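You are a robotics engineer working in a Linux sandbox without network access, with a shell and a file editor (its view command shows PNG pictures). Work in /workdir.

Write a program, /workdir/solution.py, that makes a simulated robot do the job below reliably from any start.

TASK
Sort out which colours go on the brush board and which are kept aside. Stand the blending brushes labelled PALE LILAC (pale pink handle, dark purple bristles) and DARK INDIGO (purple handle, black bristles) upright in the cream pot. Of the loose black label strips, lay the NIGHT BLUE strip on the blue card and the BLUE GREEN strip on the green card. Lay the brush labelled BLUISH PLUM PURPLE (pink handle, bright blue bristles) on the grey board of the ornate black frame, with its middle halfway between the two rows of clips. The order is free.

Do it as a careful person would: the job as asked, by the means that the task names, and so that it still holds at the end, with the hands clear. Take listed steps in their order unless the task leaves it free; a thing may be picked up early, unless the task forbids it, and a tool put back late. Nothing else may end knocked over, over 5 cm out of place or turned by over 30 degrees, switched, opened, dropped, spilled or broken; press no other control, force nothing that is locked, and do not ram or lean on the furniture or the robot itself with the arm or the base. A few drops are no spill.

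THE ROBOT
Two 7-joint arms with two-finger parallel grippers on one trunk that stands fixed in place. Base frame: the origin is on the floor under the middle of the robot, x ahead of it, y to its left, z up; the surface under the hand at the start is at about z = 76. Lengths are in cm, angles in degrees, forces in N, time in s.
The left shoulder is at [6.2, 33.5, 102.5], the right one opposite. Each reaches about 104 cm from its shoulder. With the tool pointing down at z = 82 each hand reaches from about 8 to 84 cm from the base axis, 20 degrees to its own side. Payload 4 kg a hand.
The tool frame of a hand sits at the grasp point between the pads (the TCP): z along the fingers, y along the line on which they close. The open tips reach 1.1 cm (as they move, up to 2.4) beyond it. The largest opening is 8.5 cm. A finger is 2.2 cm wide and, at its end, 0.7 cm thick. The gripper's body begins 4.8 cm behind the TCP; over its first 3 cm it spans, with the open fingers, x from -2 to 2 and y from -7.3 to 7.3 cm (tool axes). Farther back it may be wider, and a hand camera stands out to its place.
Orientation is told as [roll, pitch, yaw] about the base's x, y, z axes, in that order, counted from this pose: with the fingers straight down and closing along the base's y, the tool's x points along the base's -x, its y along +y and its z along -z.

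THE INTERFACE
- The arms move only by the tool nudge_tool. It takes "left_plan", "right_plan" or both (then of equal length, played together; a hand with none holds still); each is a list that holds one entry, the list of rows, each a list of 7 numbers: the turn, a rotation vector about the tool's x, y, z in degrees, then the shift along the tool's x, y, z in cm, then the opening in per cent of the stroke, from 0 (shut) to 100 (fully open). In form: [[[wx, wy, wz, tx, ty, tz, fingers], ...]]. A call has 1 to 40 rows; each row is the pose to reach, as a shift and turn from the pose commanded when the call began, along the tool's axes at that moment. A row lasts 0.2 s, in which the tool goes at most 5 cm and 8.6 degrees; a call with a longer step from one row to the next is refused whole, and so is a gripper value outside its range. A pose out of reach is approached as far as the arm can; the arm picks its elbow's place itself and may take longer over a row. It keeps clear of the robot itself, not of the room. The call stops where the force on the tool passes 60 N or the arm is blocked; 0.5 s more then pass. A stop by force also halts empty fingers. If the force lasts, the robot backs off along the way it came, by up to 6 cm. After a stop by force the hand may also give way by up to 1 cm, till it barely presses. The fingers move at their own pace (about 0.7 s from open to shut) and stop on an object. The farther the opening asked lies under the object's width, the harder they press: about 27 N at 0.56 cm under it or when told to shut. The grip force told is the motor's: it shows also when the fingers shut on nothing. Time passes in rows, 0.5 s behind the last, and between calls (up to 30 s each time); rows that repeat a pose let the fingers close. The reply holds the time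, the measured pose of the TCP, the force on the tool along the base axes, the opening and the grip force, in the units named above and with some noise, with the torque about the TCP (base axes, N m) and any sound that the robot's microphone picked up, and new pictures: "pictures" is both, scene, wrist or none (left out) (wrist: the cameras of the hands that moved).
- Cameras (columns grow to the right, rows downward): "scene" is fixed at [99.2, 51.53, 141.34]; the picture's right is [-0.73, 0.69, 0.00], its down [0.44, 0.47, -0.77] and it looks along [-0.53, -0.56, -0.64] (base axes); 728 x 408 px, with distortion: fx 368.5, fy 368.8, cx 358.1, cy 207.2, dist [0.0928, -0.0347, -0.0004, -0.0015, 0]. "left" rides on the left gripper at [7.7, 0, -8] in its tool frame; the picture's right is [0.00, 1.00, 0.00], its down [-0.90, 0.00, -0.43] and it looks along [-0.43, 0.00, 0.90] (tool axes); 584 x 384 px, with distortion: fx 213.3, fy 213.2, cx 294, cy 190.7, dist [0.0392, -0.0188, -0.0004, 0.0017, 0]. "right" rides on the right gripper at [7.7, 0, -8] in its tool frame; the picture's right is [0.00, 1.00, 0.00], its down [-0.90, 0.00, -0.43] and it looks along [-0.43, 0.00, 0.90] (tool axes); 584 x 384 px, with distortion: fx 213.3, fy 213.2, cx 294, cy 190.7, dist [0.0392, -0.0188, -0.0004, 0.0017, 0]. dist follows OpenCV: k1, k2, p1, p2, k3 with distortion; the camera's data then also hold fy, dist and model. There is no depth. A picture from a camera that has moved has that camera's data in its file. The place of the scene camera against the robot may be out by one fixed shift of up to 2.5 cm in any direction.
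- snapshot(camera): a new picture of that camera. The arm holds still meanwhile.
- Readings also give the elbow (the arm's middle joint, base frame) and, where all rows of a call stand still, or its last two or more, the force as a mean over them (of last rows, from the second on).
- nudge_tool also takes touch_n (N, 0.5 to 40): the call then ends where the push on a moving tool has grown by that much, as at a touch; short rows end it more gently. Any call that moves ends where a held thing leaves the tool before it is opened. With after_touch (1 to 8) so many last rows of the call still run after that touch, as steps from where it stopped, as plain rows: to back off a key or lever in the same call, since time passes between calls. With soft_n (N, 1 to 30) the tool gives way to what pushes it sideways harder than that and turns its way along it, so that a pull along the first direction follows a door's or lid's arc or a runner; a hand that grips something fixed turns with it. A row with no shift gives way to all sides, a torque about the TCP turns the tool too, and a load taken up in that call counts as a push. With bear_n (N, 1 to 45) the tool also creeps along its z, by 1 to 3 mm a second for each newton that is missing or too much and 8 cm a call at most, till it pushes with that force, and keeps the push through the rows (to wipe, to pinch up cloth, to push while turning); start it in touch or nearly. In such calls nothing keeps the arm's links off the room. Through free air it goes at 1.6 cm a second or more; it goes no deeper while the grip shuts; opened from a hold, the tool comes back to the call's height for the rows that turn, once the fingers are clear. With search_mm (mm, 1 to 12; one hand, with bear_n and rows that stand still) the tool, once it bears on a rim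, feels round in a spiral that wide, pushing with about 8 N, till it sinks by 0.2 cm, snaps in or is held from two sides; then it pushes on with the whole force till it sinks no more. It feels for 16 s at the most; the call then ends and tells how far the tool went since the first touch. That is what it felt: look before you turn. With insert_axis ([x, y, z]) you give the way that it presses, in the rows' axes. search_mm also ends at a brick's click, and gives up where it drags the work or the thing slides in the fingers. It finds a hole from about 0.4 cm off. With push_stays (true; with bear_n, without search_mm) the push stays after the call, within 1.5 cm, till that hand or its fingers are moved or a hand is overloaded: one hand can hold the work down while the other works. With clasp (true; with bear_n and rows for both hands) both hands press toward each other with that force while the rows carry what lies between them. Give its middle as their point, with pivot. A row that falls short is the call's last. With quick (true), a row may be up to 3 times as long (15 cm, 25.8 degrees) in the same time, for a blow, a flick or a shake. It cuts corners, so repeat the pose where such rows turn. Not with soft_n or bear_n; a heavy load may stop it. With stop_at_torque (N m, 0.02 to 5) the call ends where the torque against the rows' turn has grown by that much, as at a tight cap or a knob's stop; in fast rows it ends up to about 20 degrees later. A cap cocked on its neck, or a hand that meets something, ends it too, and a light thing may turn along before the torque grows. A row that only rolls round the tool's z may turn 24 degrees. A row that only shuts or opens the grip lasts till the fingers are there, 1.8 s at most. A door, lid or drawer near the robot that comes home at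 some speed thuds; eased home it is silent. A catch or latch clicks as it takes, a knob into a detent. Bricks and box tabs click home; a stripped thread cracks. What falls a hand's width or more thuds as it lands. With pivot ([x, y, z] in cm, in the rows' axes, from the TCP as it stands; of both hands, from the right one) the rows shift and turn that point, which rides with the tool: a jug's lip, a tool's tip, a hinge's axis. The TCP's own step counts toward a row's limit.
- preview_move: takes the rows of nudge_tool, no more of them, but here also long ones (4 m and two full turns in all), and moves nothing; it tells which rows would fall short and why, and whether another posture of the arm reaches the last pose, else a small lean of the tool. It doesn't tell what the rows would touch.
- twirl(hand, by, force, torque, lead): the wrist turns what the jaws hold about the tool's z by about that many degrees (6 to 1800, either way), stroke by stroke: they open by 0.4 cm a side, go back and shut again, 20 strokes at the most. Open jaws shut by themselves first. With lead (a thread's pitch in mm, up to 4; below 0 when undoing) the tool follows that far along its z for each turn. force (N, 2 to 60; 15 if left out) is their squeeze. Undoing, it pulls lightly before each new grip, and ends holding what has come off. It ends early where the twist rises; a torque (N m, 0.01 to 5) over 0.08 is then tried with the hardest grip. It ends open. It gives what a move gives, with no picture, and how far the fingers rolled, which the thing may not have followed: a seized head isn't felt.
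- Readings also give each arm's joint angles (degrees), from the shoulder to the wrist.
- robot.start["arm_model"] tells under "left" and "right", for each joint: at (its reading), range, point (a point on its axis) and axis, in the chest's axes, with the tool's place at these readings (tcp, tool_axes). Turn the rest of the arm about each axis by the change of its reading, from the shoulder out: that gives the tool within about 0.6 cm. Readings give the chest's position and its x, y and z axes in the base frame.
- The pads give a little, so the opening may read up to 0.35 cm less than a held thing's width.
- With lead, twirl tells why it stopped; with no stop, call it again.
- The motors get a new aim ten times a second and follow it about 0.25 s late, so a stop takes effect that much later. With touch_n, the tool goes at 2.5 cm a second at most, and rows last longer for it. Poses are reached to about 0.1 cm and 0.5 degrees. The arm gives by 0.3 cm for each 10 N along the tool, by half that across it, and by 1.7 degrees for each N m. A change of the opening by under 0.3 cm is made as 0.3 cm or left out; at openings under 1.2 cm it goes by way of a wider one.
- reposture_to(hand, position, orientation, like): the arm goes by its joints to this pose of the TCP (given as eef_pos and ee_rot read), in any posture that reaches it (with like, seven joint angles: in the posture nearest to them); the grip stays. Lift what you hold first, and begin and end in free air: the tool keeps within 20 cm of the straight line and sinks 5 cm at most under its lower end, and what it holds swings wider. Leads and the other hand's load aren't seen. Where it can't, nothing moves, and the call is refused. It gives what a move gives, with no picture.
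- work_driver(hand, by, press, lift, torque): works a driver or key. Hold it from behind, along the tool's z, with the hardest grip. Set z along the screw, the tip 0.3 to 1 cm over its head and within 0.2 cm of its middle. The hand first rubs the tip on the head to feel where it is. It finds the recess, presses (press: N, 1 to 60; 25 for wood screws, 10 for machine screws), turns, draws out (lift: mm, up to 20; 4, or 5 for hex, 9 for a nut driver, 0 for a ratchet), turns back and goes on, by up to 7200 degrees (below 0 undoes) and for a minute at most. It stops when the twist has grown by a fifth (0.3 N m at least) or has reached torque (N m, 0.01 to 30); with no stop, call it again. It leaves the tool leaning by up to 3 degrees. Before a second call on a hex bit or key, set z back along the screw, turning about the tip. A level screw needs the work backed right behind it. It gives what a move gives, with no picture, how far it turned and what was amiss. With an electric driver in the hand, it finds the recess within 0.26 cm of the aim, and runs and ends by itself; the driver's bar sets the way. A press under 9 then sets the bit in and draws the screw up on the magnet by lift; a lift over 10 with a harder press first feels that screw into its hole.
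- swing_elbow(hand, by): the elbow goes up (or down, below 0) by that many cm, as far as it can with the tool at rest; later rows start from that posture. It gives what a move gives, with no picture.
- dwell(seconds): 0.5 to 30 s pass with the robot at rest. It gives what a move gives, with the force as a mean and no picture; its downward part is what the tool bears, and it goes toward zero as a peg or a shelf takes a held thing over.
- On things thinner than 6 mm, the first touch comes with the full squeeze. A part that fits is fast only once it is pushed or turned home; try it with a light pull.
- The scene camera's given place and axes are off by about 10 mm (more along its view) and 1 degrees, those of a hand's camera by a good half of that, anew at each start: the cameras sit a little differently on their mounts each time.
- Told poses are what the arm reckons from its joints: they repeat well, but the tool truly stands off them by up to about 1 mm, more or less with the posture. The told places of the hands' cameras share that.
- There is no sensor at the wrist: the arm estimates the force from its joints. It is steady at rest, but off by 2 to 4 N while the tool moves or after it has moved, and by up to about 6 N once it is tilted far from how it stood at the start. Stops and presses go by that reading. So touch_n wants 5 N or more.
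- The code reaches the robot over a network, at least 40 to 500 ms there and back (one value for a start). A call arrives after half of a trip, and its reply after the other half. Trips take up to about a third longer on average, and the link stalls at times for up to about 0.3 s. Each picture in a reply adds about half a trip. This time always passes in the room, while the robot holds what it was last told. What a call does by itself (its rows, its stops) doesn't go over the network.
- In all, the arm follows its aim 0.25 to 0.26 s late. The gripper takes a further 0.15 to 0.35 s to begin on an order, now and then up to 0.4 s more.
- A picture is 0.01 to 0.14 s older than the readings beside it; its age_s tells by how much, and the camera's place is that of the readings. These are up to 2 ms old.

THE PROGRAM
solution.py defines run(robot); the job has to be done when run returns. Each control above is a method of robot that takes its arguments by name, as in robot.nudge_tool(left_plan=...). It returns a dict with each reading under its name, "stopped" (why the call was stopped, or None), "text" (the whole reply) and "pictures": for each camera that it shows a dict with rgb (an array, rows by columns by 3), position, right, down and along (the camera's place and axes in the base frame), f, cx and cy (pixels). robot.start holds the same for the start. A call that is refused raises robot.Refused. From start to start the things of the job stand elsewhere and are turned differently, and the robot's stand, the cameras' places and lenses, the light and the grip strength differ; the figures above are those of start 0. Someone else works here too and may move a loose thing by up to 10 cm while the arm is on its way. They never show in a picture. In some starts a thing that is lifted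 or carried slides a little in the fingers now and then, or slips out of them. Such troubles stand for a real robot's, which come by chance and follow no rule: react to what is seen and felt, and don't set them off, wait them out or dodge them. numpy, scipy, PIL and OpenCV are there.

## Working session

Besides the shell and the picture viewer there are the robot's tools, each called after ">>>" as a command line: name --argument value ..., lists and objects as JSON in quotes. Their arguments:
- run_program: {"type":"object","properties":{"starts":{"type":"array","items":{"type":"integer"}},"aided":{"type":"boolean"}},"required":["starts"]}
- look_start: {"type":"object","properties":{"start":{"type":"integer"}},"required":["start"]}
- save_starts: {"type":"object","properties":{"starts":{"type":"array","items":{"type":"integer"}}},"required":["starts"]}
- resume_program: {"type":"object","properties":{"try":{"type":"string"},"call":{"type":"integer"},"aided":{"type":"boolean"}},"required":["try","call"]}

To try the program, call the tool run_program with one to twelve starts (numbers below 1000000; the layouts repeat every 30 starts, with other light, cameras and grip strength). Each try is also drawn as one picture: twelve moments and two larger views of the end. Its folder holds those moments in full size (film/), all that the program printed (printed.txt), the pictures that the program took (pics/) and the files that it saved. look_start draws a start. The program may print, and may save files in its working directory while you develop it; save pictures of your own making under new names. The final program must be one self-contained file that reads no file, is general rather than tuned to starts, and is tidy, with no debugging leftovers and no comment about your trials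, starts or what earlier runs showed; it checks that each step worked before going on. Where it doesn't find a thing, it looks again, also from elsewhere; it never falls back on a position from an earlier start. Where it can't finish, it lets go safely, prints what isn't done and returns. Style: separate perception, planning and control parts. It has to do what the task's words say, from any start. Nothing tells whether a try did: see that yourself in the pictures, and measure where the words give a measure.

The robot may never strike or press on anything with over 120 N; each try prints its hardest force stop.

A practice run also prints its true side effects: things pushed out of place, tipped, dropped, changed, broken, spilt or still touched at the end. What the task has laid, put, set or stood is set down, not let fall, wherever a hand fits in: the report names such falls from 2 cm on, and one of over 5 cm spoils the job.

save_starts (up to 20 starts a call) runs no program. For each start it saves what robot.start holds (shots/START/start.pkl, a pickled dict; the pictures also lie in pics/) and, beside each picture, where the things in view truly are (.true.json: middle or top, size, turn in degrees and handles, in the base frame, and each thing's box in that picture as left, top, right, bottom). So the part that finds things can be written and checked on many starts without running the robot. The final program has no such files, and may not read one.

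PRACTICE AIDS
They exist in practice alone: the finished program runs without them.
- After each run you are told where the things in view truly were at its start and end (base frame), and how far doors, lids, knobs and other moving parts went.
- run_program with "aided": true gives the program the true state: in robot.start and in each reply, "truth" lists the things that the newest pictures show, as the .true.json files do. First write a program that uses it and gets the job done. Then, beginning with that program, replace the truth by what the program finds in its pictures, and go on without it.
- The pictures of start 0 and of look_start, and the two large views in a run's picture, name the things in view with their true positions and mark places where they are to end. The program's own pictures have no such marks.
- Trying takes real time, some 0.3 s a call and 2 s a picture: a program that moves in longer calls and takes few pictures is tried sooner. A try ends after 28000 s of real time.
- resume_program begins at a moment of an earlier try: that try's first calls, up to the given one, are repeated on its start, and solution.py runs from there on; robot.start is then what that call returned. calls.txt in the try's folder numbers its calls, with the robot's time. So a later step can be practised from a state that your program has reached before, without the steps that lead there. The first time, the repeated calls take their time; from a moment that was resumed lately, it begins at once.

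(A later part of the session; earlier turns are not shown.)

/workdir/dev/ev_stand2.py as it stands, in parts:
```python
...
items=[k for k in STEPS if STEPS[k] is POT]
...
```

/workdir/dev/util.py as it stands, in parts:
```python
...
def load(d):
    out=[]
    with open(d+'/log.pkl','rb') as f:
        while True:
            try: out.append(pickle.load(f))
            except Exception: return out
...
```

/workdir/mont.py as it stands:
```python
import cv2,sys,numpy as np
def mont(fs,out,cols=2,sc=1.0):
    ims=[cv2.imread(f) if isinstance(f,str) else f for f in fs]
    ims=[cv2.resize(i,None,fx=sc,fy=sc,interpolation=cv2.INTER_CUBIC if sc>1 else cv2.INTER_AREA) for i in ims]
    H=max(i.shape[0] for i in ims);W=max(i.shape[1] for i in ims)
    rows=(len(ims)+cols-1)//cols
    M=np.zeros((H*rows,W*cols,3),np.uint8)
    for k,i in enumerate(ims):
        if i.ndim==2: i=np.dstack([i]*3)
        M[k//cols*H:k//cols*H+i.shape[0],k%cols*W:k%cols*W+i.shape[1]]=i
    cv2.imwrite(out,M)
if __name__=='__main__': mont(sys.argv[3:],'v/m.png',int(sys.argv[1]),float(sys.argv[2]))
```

>>> run_program --starts '[121,122,123,124,126,127]'

```text
start 121: the program ran to its end; ended at 612 s after 290 calls; force stops 0; side effects: none; picture: runs/032_start121/film.png
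truly, at the start (base frame, cm): blending brush middle [67.5, 2.1, 77.2], turned 9.0 degrees; brush pot middle [38.2, 18.3, 81.0], turned 136.0 degrees; blending brush middle [67.2, -12.9, 77.2], turned 4.0 degrees; label strip middle [70.8, -28.6, 76.1], its own corners [[71.3, -25.3, 76.3], [69.5, -31.6, 76.3], [70.3, -31.9, 76.3], [72.1, -25.6, 76.3]], 100% lying open; blank card middle [41.0, -2.0, 76.0], turned -90.0 degrees; label strip middle [66.2, -25.6, 76.1], its own corners [[64.1, -22.5, 76.1], [67.5, -29.1, 76.1], [68.3, -28.7, 76.1], [64.9, -22.1, 76.1]], 100% lying open; blank card middle [43.3, -13.8, 76.0], turned 99.0 degrees; blending brush middle [67.6, -7.3, 77.2], turned 1.0 degrees; board middle top [84.5, 24.0, 76.9], turned -90.0 degrees; label strip middle [54.2, -23.7, 76.0], its own corners [[54.5, -20.0, 76.1], [53.0, -27.2, 76.1], [53.9, -27.4, 76.1], [55.4, -20.2, 76.1]], 100% lying open; label strip middle [57.4, -25.2, 76.1], its own corners [[56.5, -21.8, 76.2], [57.4, -28.7, 76.2], [58.3, -28.6, 76.2], [57.4, -21.7, 76.2]], 100% lying open; label strip middle [60.2, -24.1, 76.1], its own corners [[60.3, -20.6, 76.2], [59.2, -27.5, 76.3], [60.1, -27.6, 76.3], [61.2, -20.7, 76.2]], 100% lying open; loose clip tongue middle [58.0, -39.8, 77.1], turned to -0.0 degrees (shut 0.0, open 28.0); loose clip tongue middle [60.7, -36.7, 77.1], turned to -0.0 degrees (shut 0.0, open 28.0); adhesive clip middle [58.1, -39.8, 76.5], turned -10.0 degrees; adhesive clip middle [60.7, -36.8, 76.5], turned -78.0 degrees
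truly, at the end (base frame, cm): blending brush middle [40.9, 21.4, 84.0], turned 61.0 degrees; brush pot middle [38.2, 18.3, 81.0], turned 136.0 degrees; blending brush middle [39.0, 14.1, 84.0], turned -48.0 degrees; label strip middle [40.9, -2.1, 76.2], its own corners [[40.5, 1.2, 76.3], [40.5, -5.4, 76.3], [41.4, -5.4, 76.3], [41.4, 1.2, 76.3]], 100% lying open; blank card middle [41.0, -2.0, 76.0], turned -90.0 degrees; label strip middle [43.3, -13.9, 76.1], its own corners [[40.6, -11.2, 76.2], [45.3, -17.1, 76.2], [46.0, -16.5, 76.2], [41.3, -10.7, 76.2]], 100% lying open; blank card middle [43.3, -13.8, 76.0], turned 99.0 degrees; blending brush middle [82.5, 24.0, 78.1], turned 90.0 degrees; board middle top [84.5, 24.0, 76.9], turned -90.0 degrees
truly, parts that move: loose clip tongue turns from 0 (shut) to 28 (open) degrees: -0 at the start, -0 to -0 on the way, -0 at the end; loose clip tongue turns from 0 (shut) to 28 (open) degrees: -0 at the start, -0 to -0 on the way, -0 at the end; loose clip tongue turns from 0 (shut) to 28 (open) degrees: -0 at the start, -0 to -0 on the way, -0 at the end; third lower clip tongue turns from 0 (shut) to 28 (open) degrees: -0 at the start, -0 to -0 on the way, -0 at the end; fourth lower clip tongue turns from 0 (shut) to 28 (open) degrees: -0 at the start, -0 to -0 on the way, -0 at the end; fifth lower clip tongue turns from 0 (shut) to 28 (open) degrees: -0 at the start, -0 to -0 on the way, -0 at the end; second lower clip tongue turns from 0 (shut) to 28 (open) degrees: -0 at the start, -0 to -0 on the way, -0 at the end; sixth lower clip tongue turns from 0 (shut) to 28 (open) degrees: -0 at the start, -0 to -0 on the way, -0 at the end
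done: BLUISH PLUM PURPLE to the grey board
done: NIGHT BLUE to the blue card
done: BLUE GREEN to the green card
done: DARK INDIGO to the cream pot
done: PALE LILAC to the cream pot

start 122: the program ran to its end; ended at 572 s after 278 calls; force stops 0; side effects: none; picture: runs/032_start122/film.png
truly, at the start (base frame, cm): blending brush middle [62.5, 2.1, 77.2], turned 9.0 degrees; brush pot middle [30.5, 11.9, 81.0], turned -119.0 degrees; blending brush middle [62.2, -12.9, 77.2], turned 4.0 degrees; label strip middle [65.8, -28.6, 76.1], its own corners [[66.3, -25.3, 76.3], [64.5, -31.6, 76.3], [65.3, -31.9, 76.3], [67.1, -25.6, 76.3]], 100% lying open; blank card middle [34.5, -10.5, 76.0], turned -49.0 degrees; label strip middle [61.2, -25.6, 76.1], its own corners [[59.1, -22.5, 76.1], [62.5, -29.2, 76.1], [63.3, -28.7, 76.1], [59.9, -22.1, 76.1]], 100% lying open; blank card middle [34.1, -41.7, 76.0], turned -67.0 degrees; blending brush middle [62.6, -7.3, 77.2], turned 1.0 degrees; board middle top [79.5, 24.0, 76.9], turned -90.0 degrees; label strip middle [51.0, -10.0, 76.0], its own corners [[49.7, -6.5, 76.1], [51.5, -13.8, 76.1], [52.3, -13.5, 76.1], [50.5, -6.3, 76.1]], 100% lying open; blending brush middle [67.2, 14.5, 78.1], turned -1.0 degrees; blending brush middle [63.7, -1.0, 77.2], turned -5.0 degrees; blending brush middle [67.9, 18.0, 78.1], turned 2.0 degrees; sixth lower clip tongue middle [70.4, 14.3, 77.6], turned to -0.0 degrees (shut 0.0, open 28.0); blending brush middle [62.8, -4.4, 77.2], turned -1.0 degrees; fifth lower clip tongue middle [70.7, 17.9, 77.6], turned to -0.0 degrees (shut 0.0, open 28.0)
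truly, at the end (base frame, cm): blending brush middle [31.9, 16.0, 84.0], turned 62.0 degrees; brush pot middle [30.5, 12.0, 81.0], turned -119.0 degrees; blending brush middle [32.1, 8.1, 84.0], turned -78.0 degrees; label strip middle [34.5, -10.3, 76.2], its own corners [[35.2, -7.1, 76.3], [32.9, -13.3, 76.3], [33.8, -13.6, 76.3], [36.0, -7.4, 76.3]], 100% lying open; blank card middle [34.5, -10.5, 76.0], turned -49.0 degrees; label strip middle [34.1, -41.6, 76.1], its own corners [[32.2, -38.4, 76.2], [35.1, -45.2, 76.2], [36.0, -44.9, 76.2], [33.0, -38.0, 76.2]], 100% lying open; blank card middle [34.1, -41.7, 76.0], turned -67.0 degrees; blending brush middle [78.2, 23.9, 78.1], turned 90.0 degrees; board middle top [79.5, 24.0, 76.9], turned -90.0 degrees; blank card middle [60.0, 71.5, 76.0], turned -86.0 degrees
truly, parts that move: sixth lower clip tongue turns from 0 (shut) to 28 (open) degrees: -0 at the start, -0 to -0 on the way, -0 at the end; fifth lower clip tongue turns from 0 (shut) to 28 (open) degrees: -0 at the start, -0 to -0 on the way, -0 at the end; loose clip tongue turns from 0 (shut) to 28 (open) degrees: -0 at the start, -0 to -0 on the way, -0 at the end; loose clip tongue turns from 0 (shut) to 28 (open) degrees: -0 at the start, -0 to -0 on the way, -0 at the end; third lower clip tongue turns from 0 (shut) to 28 (open) degrees: -0 at the start, -0 to -0 on the way, -0 at the end; fourth lower clip tongue turns from 0 (shut) to 28 (open) degrees: -0 at the start, -0 to -0 on the way, -0 at the end; second lower clip tongue turns from 0 (shut) to 28 (open) degrees: -0 at the start, -0 to -0 on the way, -0 at the end; first lower clip tongue turns from 0 (shut) to 28 (open) degrees: -0 at the start, -0 to -0 on the way, -0 at the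 end
done: BLUISH PLUM PURPLE to the grey board
done: NIGHT BLUE to the blue card
done: BLUE GREEN to the green card
done: DARK INDIGO to the cream pot
done: PALE LILAC to the cream pot

start 123: the program ran to its end; ended at 526 s after 278 calls; force stops 0; side effects: none; picture: runs/032_start123/film.png
truly, at the start (base frame, cm): blending brush middle [62.5, 2.1, 77.2], turned 9.0 degrees; brush pot middle [31.2, 25.0, 81.0], turned -176.0 degrees; blending brush middle [62.2, -12.9, 77.2], turned 4.0 degrees; label strip middle [65.8, -28.6, 76.1], its own corners [[66.3, -25.3, 76.3], [64.5, -31.6, 76.3], [65.3, -31.9, 76.3], [67.1, -25.6, 76.3]], 100% lying open; blank card middle [35.2, -4.6, 76.0], turned 99.0 degrees; label strip middle [61.2, -25.6, 76.1], its own corners [[59.1, -22.5, 76.1], [62.5, -29.1, 76.1], [63.3, -28.7, 76.1], [59.9, -22.1, 76.1]], 100% lying open; blank card middle [29.1, -29.9, 76.0], turned 140.0 degrees; blending brush middle [62.6, -7.3, 77.2], turned 1.0 degrees; board middle top [79.5, 24.0, 76.9], turned -90.0 degrees; label strip middle [49.2, -23.7, 76.0], its own corners [[49.5, -20.0, 76.1], [48.0, -27.2, 76.1], [48.9, -27.4, 76.1], [50.4, -20.2, 76.1]], 100% lying open; label strip middle [52.4, -25.2, 76.1], its own corners [[51.5, -21.8, 76.2], [52.4, -28.7, 76.2], [53.3, -28.6, 76.2], [52.4, -21.7, 76.2]], 100% lying open; label strip middle [55.2, -24.1, 76.1], its own corners [[55.3, -20.6, 76.2], [54.2, -27.5, 76.3], [55.1, -27.6, 76.3], [56.2, -20.7, 76.2]], 100% lying open; label strip middle [51.0, -10.0, 76.0], its own corners [[49.7, -6.5, 76.1], [51.5, -13.7, 76.1], [52.3, -13.5, 76.1], [50.5, -6.3, 76.1]], 100% lying open; loose clip tongue middle [55.7, -36.7, 77.1], turned to -0.0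 degrees (shut 0.0, open 28.0); loose clip tongue middle [53.0, -39.8, 77.1], turned to -0.0 degrees (shut 0.0, open 28.0); adhesive clip middle [55.7, -36.8, 76.5], turned -78.0 degrees
truly, at the end (base frame, cm): blending brush middle [33.8, 28.4, 84.0], turned 48.0 degrees; brush pot middle [31.2, 25.1, 81.0], turned -178.0 degrees; blending brush middle [32.4, 21.1, 84.0], turned -74.0 degrees; label strip middle [35.0, -4.5, 76.1], its own corners [[35.8, -1.3, 76.3], [33.4, -7.4, 76.3], [34.2, -7.7, 76.3], [36.6, -1.6, 76.3]], 100% lying open; blank card middle [35.2, -4.6, 76.0], turned 99.0 degrees; label strip middle [28.9, -30.0, 76.1], its own corners [[27.2, -26.6, 76.2], [29.8, -33.7, 76.2], [30.6, -33.3, 76.2], [28.1, -26.3, 76.2]], 100% lying open; blank card middle [29.1, -29.9, 76.0], turned 140.0 degrees; blending brush middle [78.0, 24.0, 78.1], turned 91.0 degrees; board middle top [79.5, 24.0, 76.9], turned -90.0 degrees; blank card middle [60.0, 71.5, 76.0], turned -86.0 degrees
truly, parts that move: loose clip tongue turns from 0 (shut) to 28 (open) degrees: -0 at the start, -0 to -0 on the way, -0 at the end; loose clip tongue turns from 0 (shut) to 28 (open) degrees: -0 at the start, -0 to -0 on the way, -0 at the end; fourth lower clip tongue turns from 0 (shut) to 28 (open) degrees: -0 at the start, -0 to -0 on the way, -0 at the end; fifth lower clip tongue turns from 0 (shut) to 28 (open) degrees: -0 at the start, -0 to -0 on the way, -0 at the end; sixth lower clip tongue turns from 0 (shut) to 28 (open) degrees: -0 at the start, -0 to -0 on the way, -0 at the end; third lower clip tongue turns from 0 (shut) to 28 (open) degrees: -0 at the start, -0 to -0 on the way, -0 at the end; second lower clip tongue turns from 0 (shut) to 28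 (open) degrees: -0 at the start, -0 to -0 on the way, -0 at the end; first upper clip tongue turns from 0 (shut) to 28 (open) degrees: -0 at the start, -0 to -0 on the way, -0 at the end
done: BLUISH PLUM PURPLE to the grey board
done: NIGHT BLUE to the blue card
done: BLUE GREEN to the green card
done: DARK INDIGO to the cream pot
done: PALE LILAC to the cream pot

start 124: the program ran to its end; ended at 562 s after 276 calls; force stops 0; side effects: none; picture: runs/032_start124/film.png
truly, at the start (base frame, cm): blending brush middle [62.5, -2.9, 77.2], turned 9.0 degrees; brush pot middle [27.7, 25.8, 81.0], turned -179.0 degrees; blending brush middle [62.2, -17.9, 77.2], turned 4.0 degrees; label strip middle [65.8, -33.6, 76.1], its own corners [[66.3, -30.3, 76.3], [64.5, -36.6, 76.3], [65.3, -36.9, 76.3], [67.1, -30.6, 76.3]], 100% lying open; blank card middle [37.4, 4.6, 76.0], turned -126.0 degrees; label strip middle [61.2, -30.6, 76.1], its own corners [[59.1, -27.5, 76.1], [62.5, -34.2, 76.1], [63.3, -33.7, 76.1], [59.9, -27.1, 76.1]], 100% lying open; blank card middle [37.5, -22.9, 76.0], turned 131.0 degrees; blending brush middle [62.6, -12.3, 77.2], turned 1.0 degrees; board middle top [79.5, 19.0, 76.9], turned -90.0 degrees; label strip middle [49.2, -28.7, 76.0], its own corners [[49.5, -25.0, 76.1], [48.0, -32.2, 76.1], [48.9, -32.4, 76.1], [50.4, -25.2, 76.1]], 100% lying open; label strip middle [52.4, -30.2, 76.1], its own corners [[51.5, -26.8, 76.2], [52.4, -33.7, 76.2], [53.3, -33.6, 76.2], [52.4, -26.7, 76.2]], 100% lying open; label strip middle [55.2, -29.1, 76.1], its own corners [[55.3, -25.6, 76.2], [54.2, -32.5, 76.3], [55.1, -32.6, 76.3], [56.2, -25.7, 76.2]], 100% lying open; label strip middle [51.0, -15.0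, 76.0], its own corners [[49.7, -11.5, 76.1], [51.5, -18.8, 76.1], [52.3, -18.5, 76.1], [50.5, -11.3, 76.1]], 100% lying open; loose clip tongue middle [55.7, -41.7, 77.1], turned to -0.0 degrees (shut 0.0, open 28.0); adhesive clip middle [55.7, -41.8, 76.5], turned -78.0 degrees; loose clip tongue middle [53.0, -44.8, 77.1], turned to -0.0 degrees (shut 0.0, open 28.0)
truly, at the end (base frame, cm): blending brush middle [29.0, 29.8, 84.0], turned 81.0 degrees; brush pot middle [27.7, 25.8, 81.0], turned -179.0 degrees; blending brush middle [26.9, 21.6, 84.0], turned -107.0 degrees; label strip middle [37.4, 4.5, 76.2], its own corners [[37.4, 7.9, 76.3], [36.6, 1.3, 76.3], [37.5, 1.2, 76.3], [38.3, 7.7, 76.3]], 100% lying open; blank card middle [37.4, 4.6, 76.0], turned -126.0 degrees; label strip middle [37.5, -23.1, 76.1], its own corners [[34.7, -20.5, 76.2], [39.6, -26.2, 76.2], [40.3, -25.6, 76.2], [35.3, -19.9, 76.2]], 100% lying open; blank card middle [37.5, -22.9, 76.0], turned 131.0 degrees; blending brush middle [77.7, 18.7, 78.1], turned -90.0 degrees; board middle top [79.5, 19.0, 76.9], turned -90.0 degrees; blank card middle [60.0, 66.5, 76.0], turned -86.0 degrees; adhesive clip middle [55.6, -48.0, 76.5], turned -110.0 degrees; adhesive clip middle [53.1, -44.8, 76.5], turned -10.0 degrees
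truly, parts that move: loose clip tongue turns from 0 (shut) to 28 (open) degrees: -0 at the start, -0 to -0 on the way, -0 at the end; loose clip tongue turns from 0 (shut) to 28 (open) degrees: -0 at the start, -0 to -0 on the way, -0 at the end; loose clip tongue turns from 0 (shut) to 28 (open) degrees: -0 at the start, -0 to -0 on the way, -0 at the end; loose clip tongue turns from 0 (shut) to 28 (open) degrees: -0 at the start, -0 to -0 on the way, -0 at the end; second lower clip tongue turns from 0 (shut) to 28 (open) degrees: -0 at the start, -0 to -0 on the way, -0 at the end; third lower clip tongue turns from 0 (shut) to 28 (open) degrees: -0 at the start, -0 to -0 on the way, -0 at the end; first lower clip tongue turns from 0 (shut) to 28 (open) degrees: -0 at the start, -0 to -0 on the way, -0 at the end; fourth lower clip tongue turns from 0 (shut) to 28 (open) degrees: -0 at the start, -0 to -0 on the way, -0 at the end
done: BLUISH PLUM PURPLE to the grey board
done: NIGHT BLUE to the blue card
done: BLUE GREEN to the green card
done: DARK INDIGO to the cream pot
done: PALE LILAC to the cream pot

start 126: the program ran to its end; ended at 502 s after 269 calls; force stops 0; side effects: none; picture: runs/032_start126/film.png
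truly, at the start (base frame, cm): blending brush middle [62.5, 7.1, 77.2], turned 9.0 degrees; brush pot middle [38.6, 24.5, 81.0], turned -41.0 degrees; blending brush middle [62.2, -7.9, 77.2], turned 4.0 degrees; label strip middle [65.8, -23.6, 76.1], its own corners [[66.3, -20.3, 76.3], [64.5, -26.6, 76.3], [65.3, -26.9, 76.3], [67.1, -20.6, 76.3]], 100% lying open; blank card middle [26.8, -0.6, 76.0], turned -159.0 degrees; label strip middle [61.2, -20.6, 76.1], its own corners [[59.1, -17.5, 76.1], [62.5, -24.1, 76.1], [63.3, -23.7, 76.1], [59.9, -17.1, 76.1]], 100% lying open; blank card middle [43.6, -39.4, 76.0], turned -3.0 degrees; blending brush middle [62.6, -2.3, 77.2], turned 1.0 degrees; board middle top [79.5, 29.0, 76.9], turned -90.0 degrees; label strip middle [49.2, -18.7, 76.0], its own corners [[49.5, -15.0, 76.1], [48.0, -22.2, 76.1], [48.9, -22.4, 76.1], [50.4, -15.2, 76.1]], 100% lying open; label strip middle [52.4, -20.2, 76.1], its own corners [[51.5, -16.8, 76.2], [52.4, -23.7, 76.2], [53.3, -23.6, 76.2], [52.4, -16.7, 76.2]], 100% lying open; loose clip tongue middle [53.0, -34.8, 77.1], turned to -0.0 degrees (shut 0.0, open 28.0); loose clip tongue middle [55.7, -31.7, 77.1], turned to -0.0 degrees (shut 0.0, open 28.0); label strip middle [51.0, -5.0, 76.0], its own corners [[49.7, -1.5, 76.1], [51.5, -8.7, 76.1], [52.3, -8.5, 76.1], [50.5, -1.3, 76.1]], 100% lying open; adhesive clip middle [53.1, -34.8, 76.5], turned -10.0 degrees; label strip middle [55.2, -19.1, 76.1], its own corners [[55.3, -15.6, 76.2], [54.2, -22.5, 76.3], [55.1, -22.6, 76.3], [56.2, -15.7, 76.2]], 100% lying open
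truly, at the end (base frame, cm): blending brush middle [36.6, 20.7, 84.0], turned -124.0 degrees; brush pot middle [38.6, 24.5, 81.0], turned -41.0 degrees; blending brush middle [38.6, 28.8, 84.0], turned 81.0 degrees; label strip middle [26.7, -0.6, 76.2], its own corners [[26.7, 2.7, 76.3], [25.7, -3.8, 76.3], [26.6, -3.9, 76.3], [27.6, 2.6, 76.3]], 100% lying open; blank card middle [26.8, -0.6, 76.0], turned -159.0 degrees; label strip middle [43.6, -39.7, 76.1], its own corners [[41.5, -36.5, 76.2], [44.9, -43.2, 76.2], [45.7, -42.8, 76.2], [42.3, -36.1, 76.2]], 100% lying open; blank card middle [43.6, -39.4, 76.0], turned -3.0 degrees; blending brush middle [77.9, 28.8, 78.1], turned 90.0 degrees; board middle top [79.5, 29.0, 76.9], turned -90.0 degrees
truly, parts that move: loose clip tongue turns from 0 (shut) to 28 (open) degrees: -0 at the start, -0 to -0 on the way, -0 at the end; loose clip tongue turns from 0 (shut) to 28 (open) degrees: -0 at the start, -0 to -0 on the way, -0 at the end; loose clip tongue turns from 0 (shut) to 28 (open) degrees: -0 at the start, -0 to -0 on the way, -0 at the end; fifth lower clip tongue turns from 0 (shut) to 28 (open) degrees: -0 at the start, -0 to -0 on the way, -0 at the end; sixth lower clip tongue turns from 0 (shut) to 28 (open) degrees: -0 at the start, -0 to -0 on the way, -0 at the end; fourth lower clip tongue turns from 0 (shut) to 28 (open) degrees: -0 at the start, -0 to -0 on the way, -0 at the end; third lower clip tongue turns from 0 (shut) to 28 (open) degrees: -0 at the start, -0 to -0 on the way, -0 at the end; second lower clip tongue turns from 0 (shut) to 28 (open) degrees: -0 at the start, -0 to -0 on the way, -0 at the end
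done: BLUISH PLUM PURPLE to the grey board
done: NIGHT BLUE to the blue card
done: BLUE GREEN to the green card
done: DARK INDIGO to the cream pot
done: PALE LILAC to the cream pot

start 127: the program ran to its end; ended at 481 s after 268 calls; force stops 0; side effects: none; picture: runs/032_start127/film.png
truly, at the start (base frame, cm): blending brush middle [62.5, 12.1, 77.2], turned 9.0 degrees; brush pot middle [38.2, 19.9, 81.0], turned 159.0 degrees; blending brush middle [62.2, -2.9, 77.2], turned 4.0 degrees; label strip middle [65.8, -18.6, 76.1], its own corners [[66.3, -15.3, 76.3], [64.5, -21.6, 76.3], [65.3, -21.9, 76.3], [67.1, -15.6, 76.3]], 100% lying open; blank card middle [36.9, -2.0, 76.0], turned -97.0 degrees; label strip middle [61.2, -15.6, 76.1], its own corners [[59.1, -12.5, 76.1], [62.5, -19.2, 76.1], [63.3, -18.7, 76.1], [59.9, -12.1, 76.1]], 100% lying open; blank card middle [39.5, -28.9, 76.0], turned 83.0 degrees; blending brush middle [62.6, 2.7, 77.2], turned 1.0 degrees; board middle top [79.5, 34.0, 76.9], turned -90.0 degrees; label strip middle [49.2, -13.7, 76.0], its own corners [[49.5, -10.0, 76.1], [48.0, -17.2, 76.1], [48.9, -17.4, 76.1], [50.4, -10.2, 76.1]], 100% lying open; label strip middle [52.4, -15.2, 76.1], its own corners [[51.5, -11.8, 76.2], [52.4, -18.7, 76.2], [53.3, -18.6, 76.2], [52.4, -11.7, 76.2]], 100% lying open; label strip middle [51.0, 0.0, 76.0], its own corners [[49.7, 3.5, 76.1], [51.5, -3.8, 76.1], [52.3, -3.5, 76.1], [50.5, 3.7, 76.1]], 100% lying open; loose clip tongue middle [53.0, -29.8, 77.1], turned to -0.0 degrees (shut 0.0, open 28.0); loose clip tongue middle [55.7, -26.7, 77.1], turned to -0.0 degrees (shut 0.0, open 28.0); label strip middle [55.2, -14.1, 76.1], its own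 corners [[55.3, -10.6, 76.2], [54.2, -17.5, 76.3], [55.1, -17.6, 76.3], [56.2, -10.7, 76.2]], 100% lying open; adhesive clip middle [53.1, -29.8, 76.5], turned -10.0 degrees
truly, at the end (base frame, cm): blending brush middle [38.1, 24.1, 84.0], turned 99.0 degrees; brush pot middle [38.2, 19.9, 81.0], turned 159.0 degrees; blending brush middle [35.4, 16.7, 84.0], turned -124.0 degrees; label strip middle [36.6, -2.1, 76.1], its own corners [[36.5, 1.2, 76.3], [35.8, -5.3, 76.3], [36.7, -5.4, 76.3], [37.4, 1.1, 76.3]], 100% lying open; blank card middle [36.9, -2.0, 76.0], turned -97.0 degrees; label strip middle [39.3, -29.1, 76.1], its own corners [[37.5, -25.8, 76.2], [40.4, -32.8, 76.2], [41.2, -32.4, 76.2], [38.3, -25.5, 76.2]], 100% lying open; blank card middle [39.5, -28.9, 76.0], turned 83.0 degrees; blending brush middle [77.6, 34.0, 78.1], turned 90.0 degrees; board middle top [79.5, 34.0, 76.9], turned -90.0 degrees
truly, parts that move: loose clip tongue turns from 0 (shut) to 28 (open) degrees: -0 at the start, -0 to -0 on the way, -0 at the end; loose clip tongue turns from 0 (shut) to 28 (open) degrees: -0 at the start, -0 to -0 on the way, -0 at the end; loose clip tongue turns from 0 (shut) to 28 (open) degrees: -0 at the start, -0 to -0 on the way, -0 at the end; sixth lower clip tongue turns from 0 (shut) to 28 (open) degrees: -0 at the start, -0 to -0 on the way, -0 at the end; fifth lower clip tongue turns from 0 (shut) to 28 (open) degrees: -0 at the start, -0 to -0 on the way, -0 at the end; fourth lower clip tongue turns from 0 (shut) to 28 (open) degrees: -0 at the start, -0 to -0 on the way, -0 at the end; third lower clip tongue turns from 0 (shut) to 28 (open) degrees: -0 at the start, -0 to -0 on the way, -0 at the end; second lower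 clip tongue turns from 0 (shut) to 28 (open) degrees: -0 at the start, -0 to -0 on the way, -0 at the end
done: BLUISH PLUM PURPLE to the grey board
done: NIGHT BLUE to the blue card
done: BLUE GREEN to the green card
done: DARK INDIGO to the cream pot
done: PALE LILAC to the cream pot
```

View /workdir/runs/032_start121/film.png

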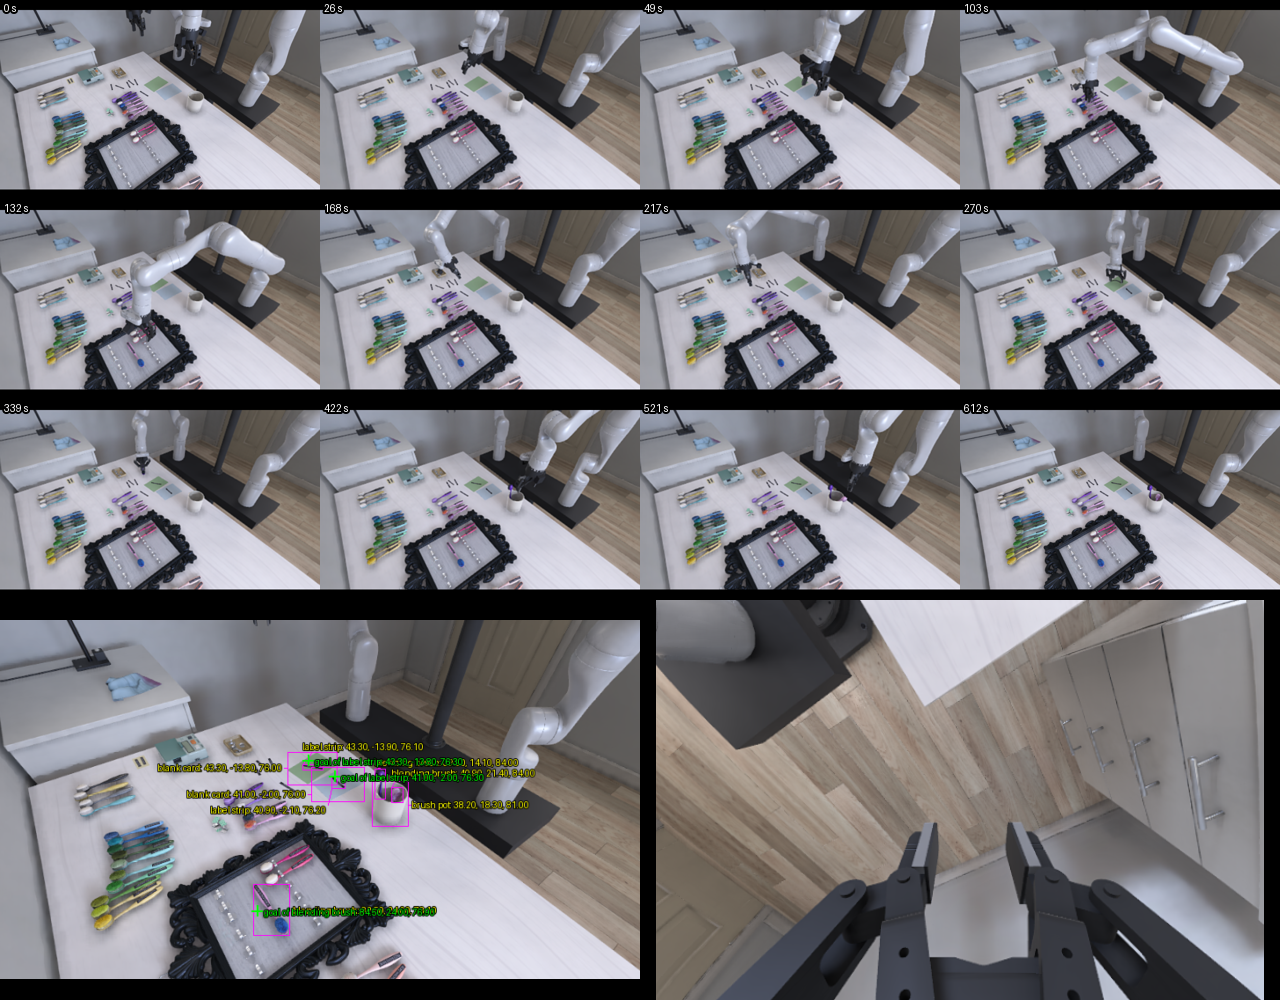

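```bash
cd /workdir && ls runs/032_start121/pics | grep png | tail -8; python - <<'E'
exec(open('/workdir/dev/util.py').read())
L=load('runs/027_start18'); seen={}
for n,kw,r in L:
    for t in r.get('truth',[]):
        if 'clip' in t['name'] and t.get('centre',[0,0,0])[2]>77.2 or 'board' in t['name']:
            seen[(t['name'],round((t.get('centre') or t.get('top'))[1]))]={k:v for k,v in t.items() if k in('centre','top','size')}
for k,v in sorted(seen.items()): print(k,v)
E
```

```text
292_left.png
301_left.png
312_left.png
316_left.png
319_left.png
322_left.png
326_left.png
330_left.png
('board middle', 19) {'top': [79.5, 19.0, 76.9], 'size': [23.0, 8.0]}
('fifth lower clip tongue', 13) {'centre': [70.7, 12.9, 77.6]}
('first lower clip tongue', 28) {'centre': [70.4, 28.4, 77.6]}
('fourth lower clip tongue', 17) {'centre': [70.6, 16.6, 77.6]}
('fourth upper clip tongue', 16) {'centre': [85.8, 15.8, 77.6]}
('second lower clip tongue', 24) {'centre': [70.5, 24.4, 77.6]}
('sixth lower clip tongue', 9) {'centre': [70.4, 9.3, 77.6]}
('third lower clip tongue', 20) {'centre': [70.5, 20.5, 77.6]}
('third upper clip tongue', 20) {'centre': [85.8, 20.5, 77.6]}
```

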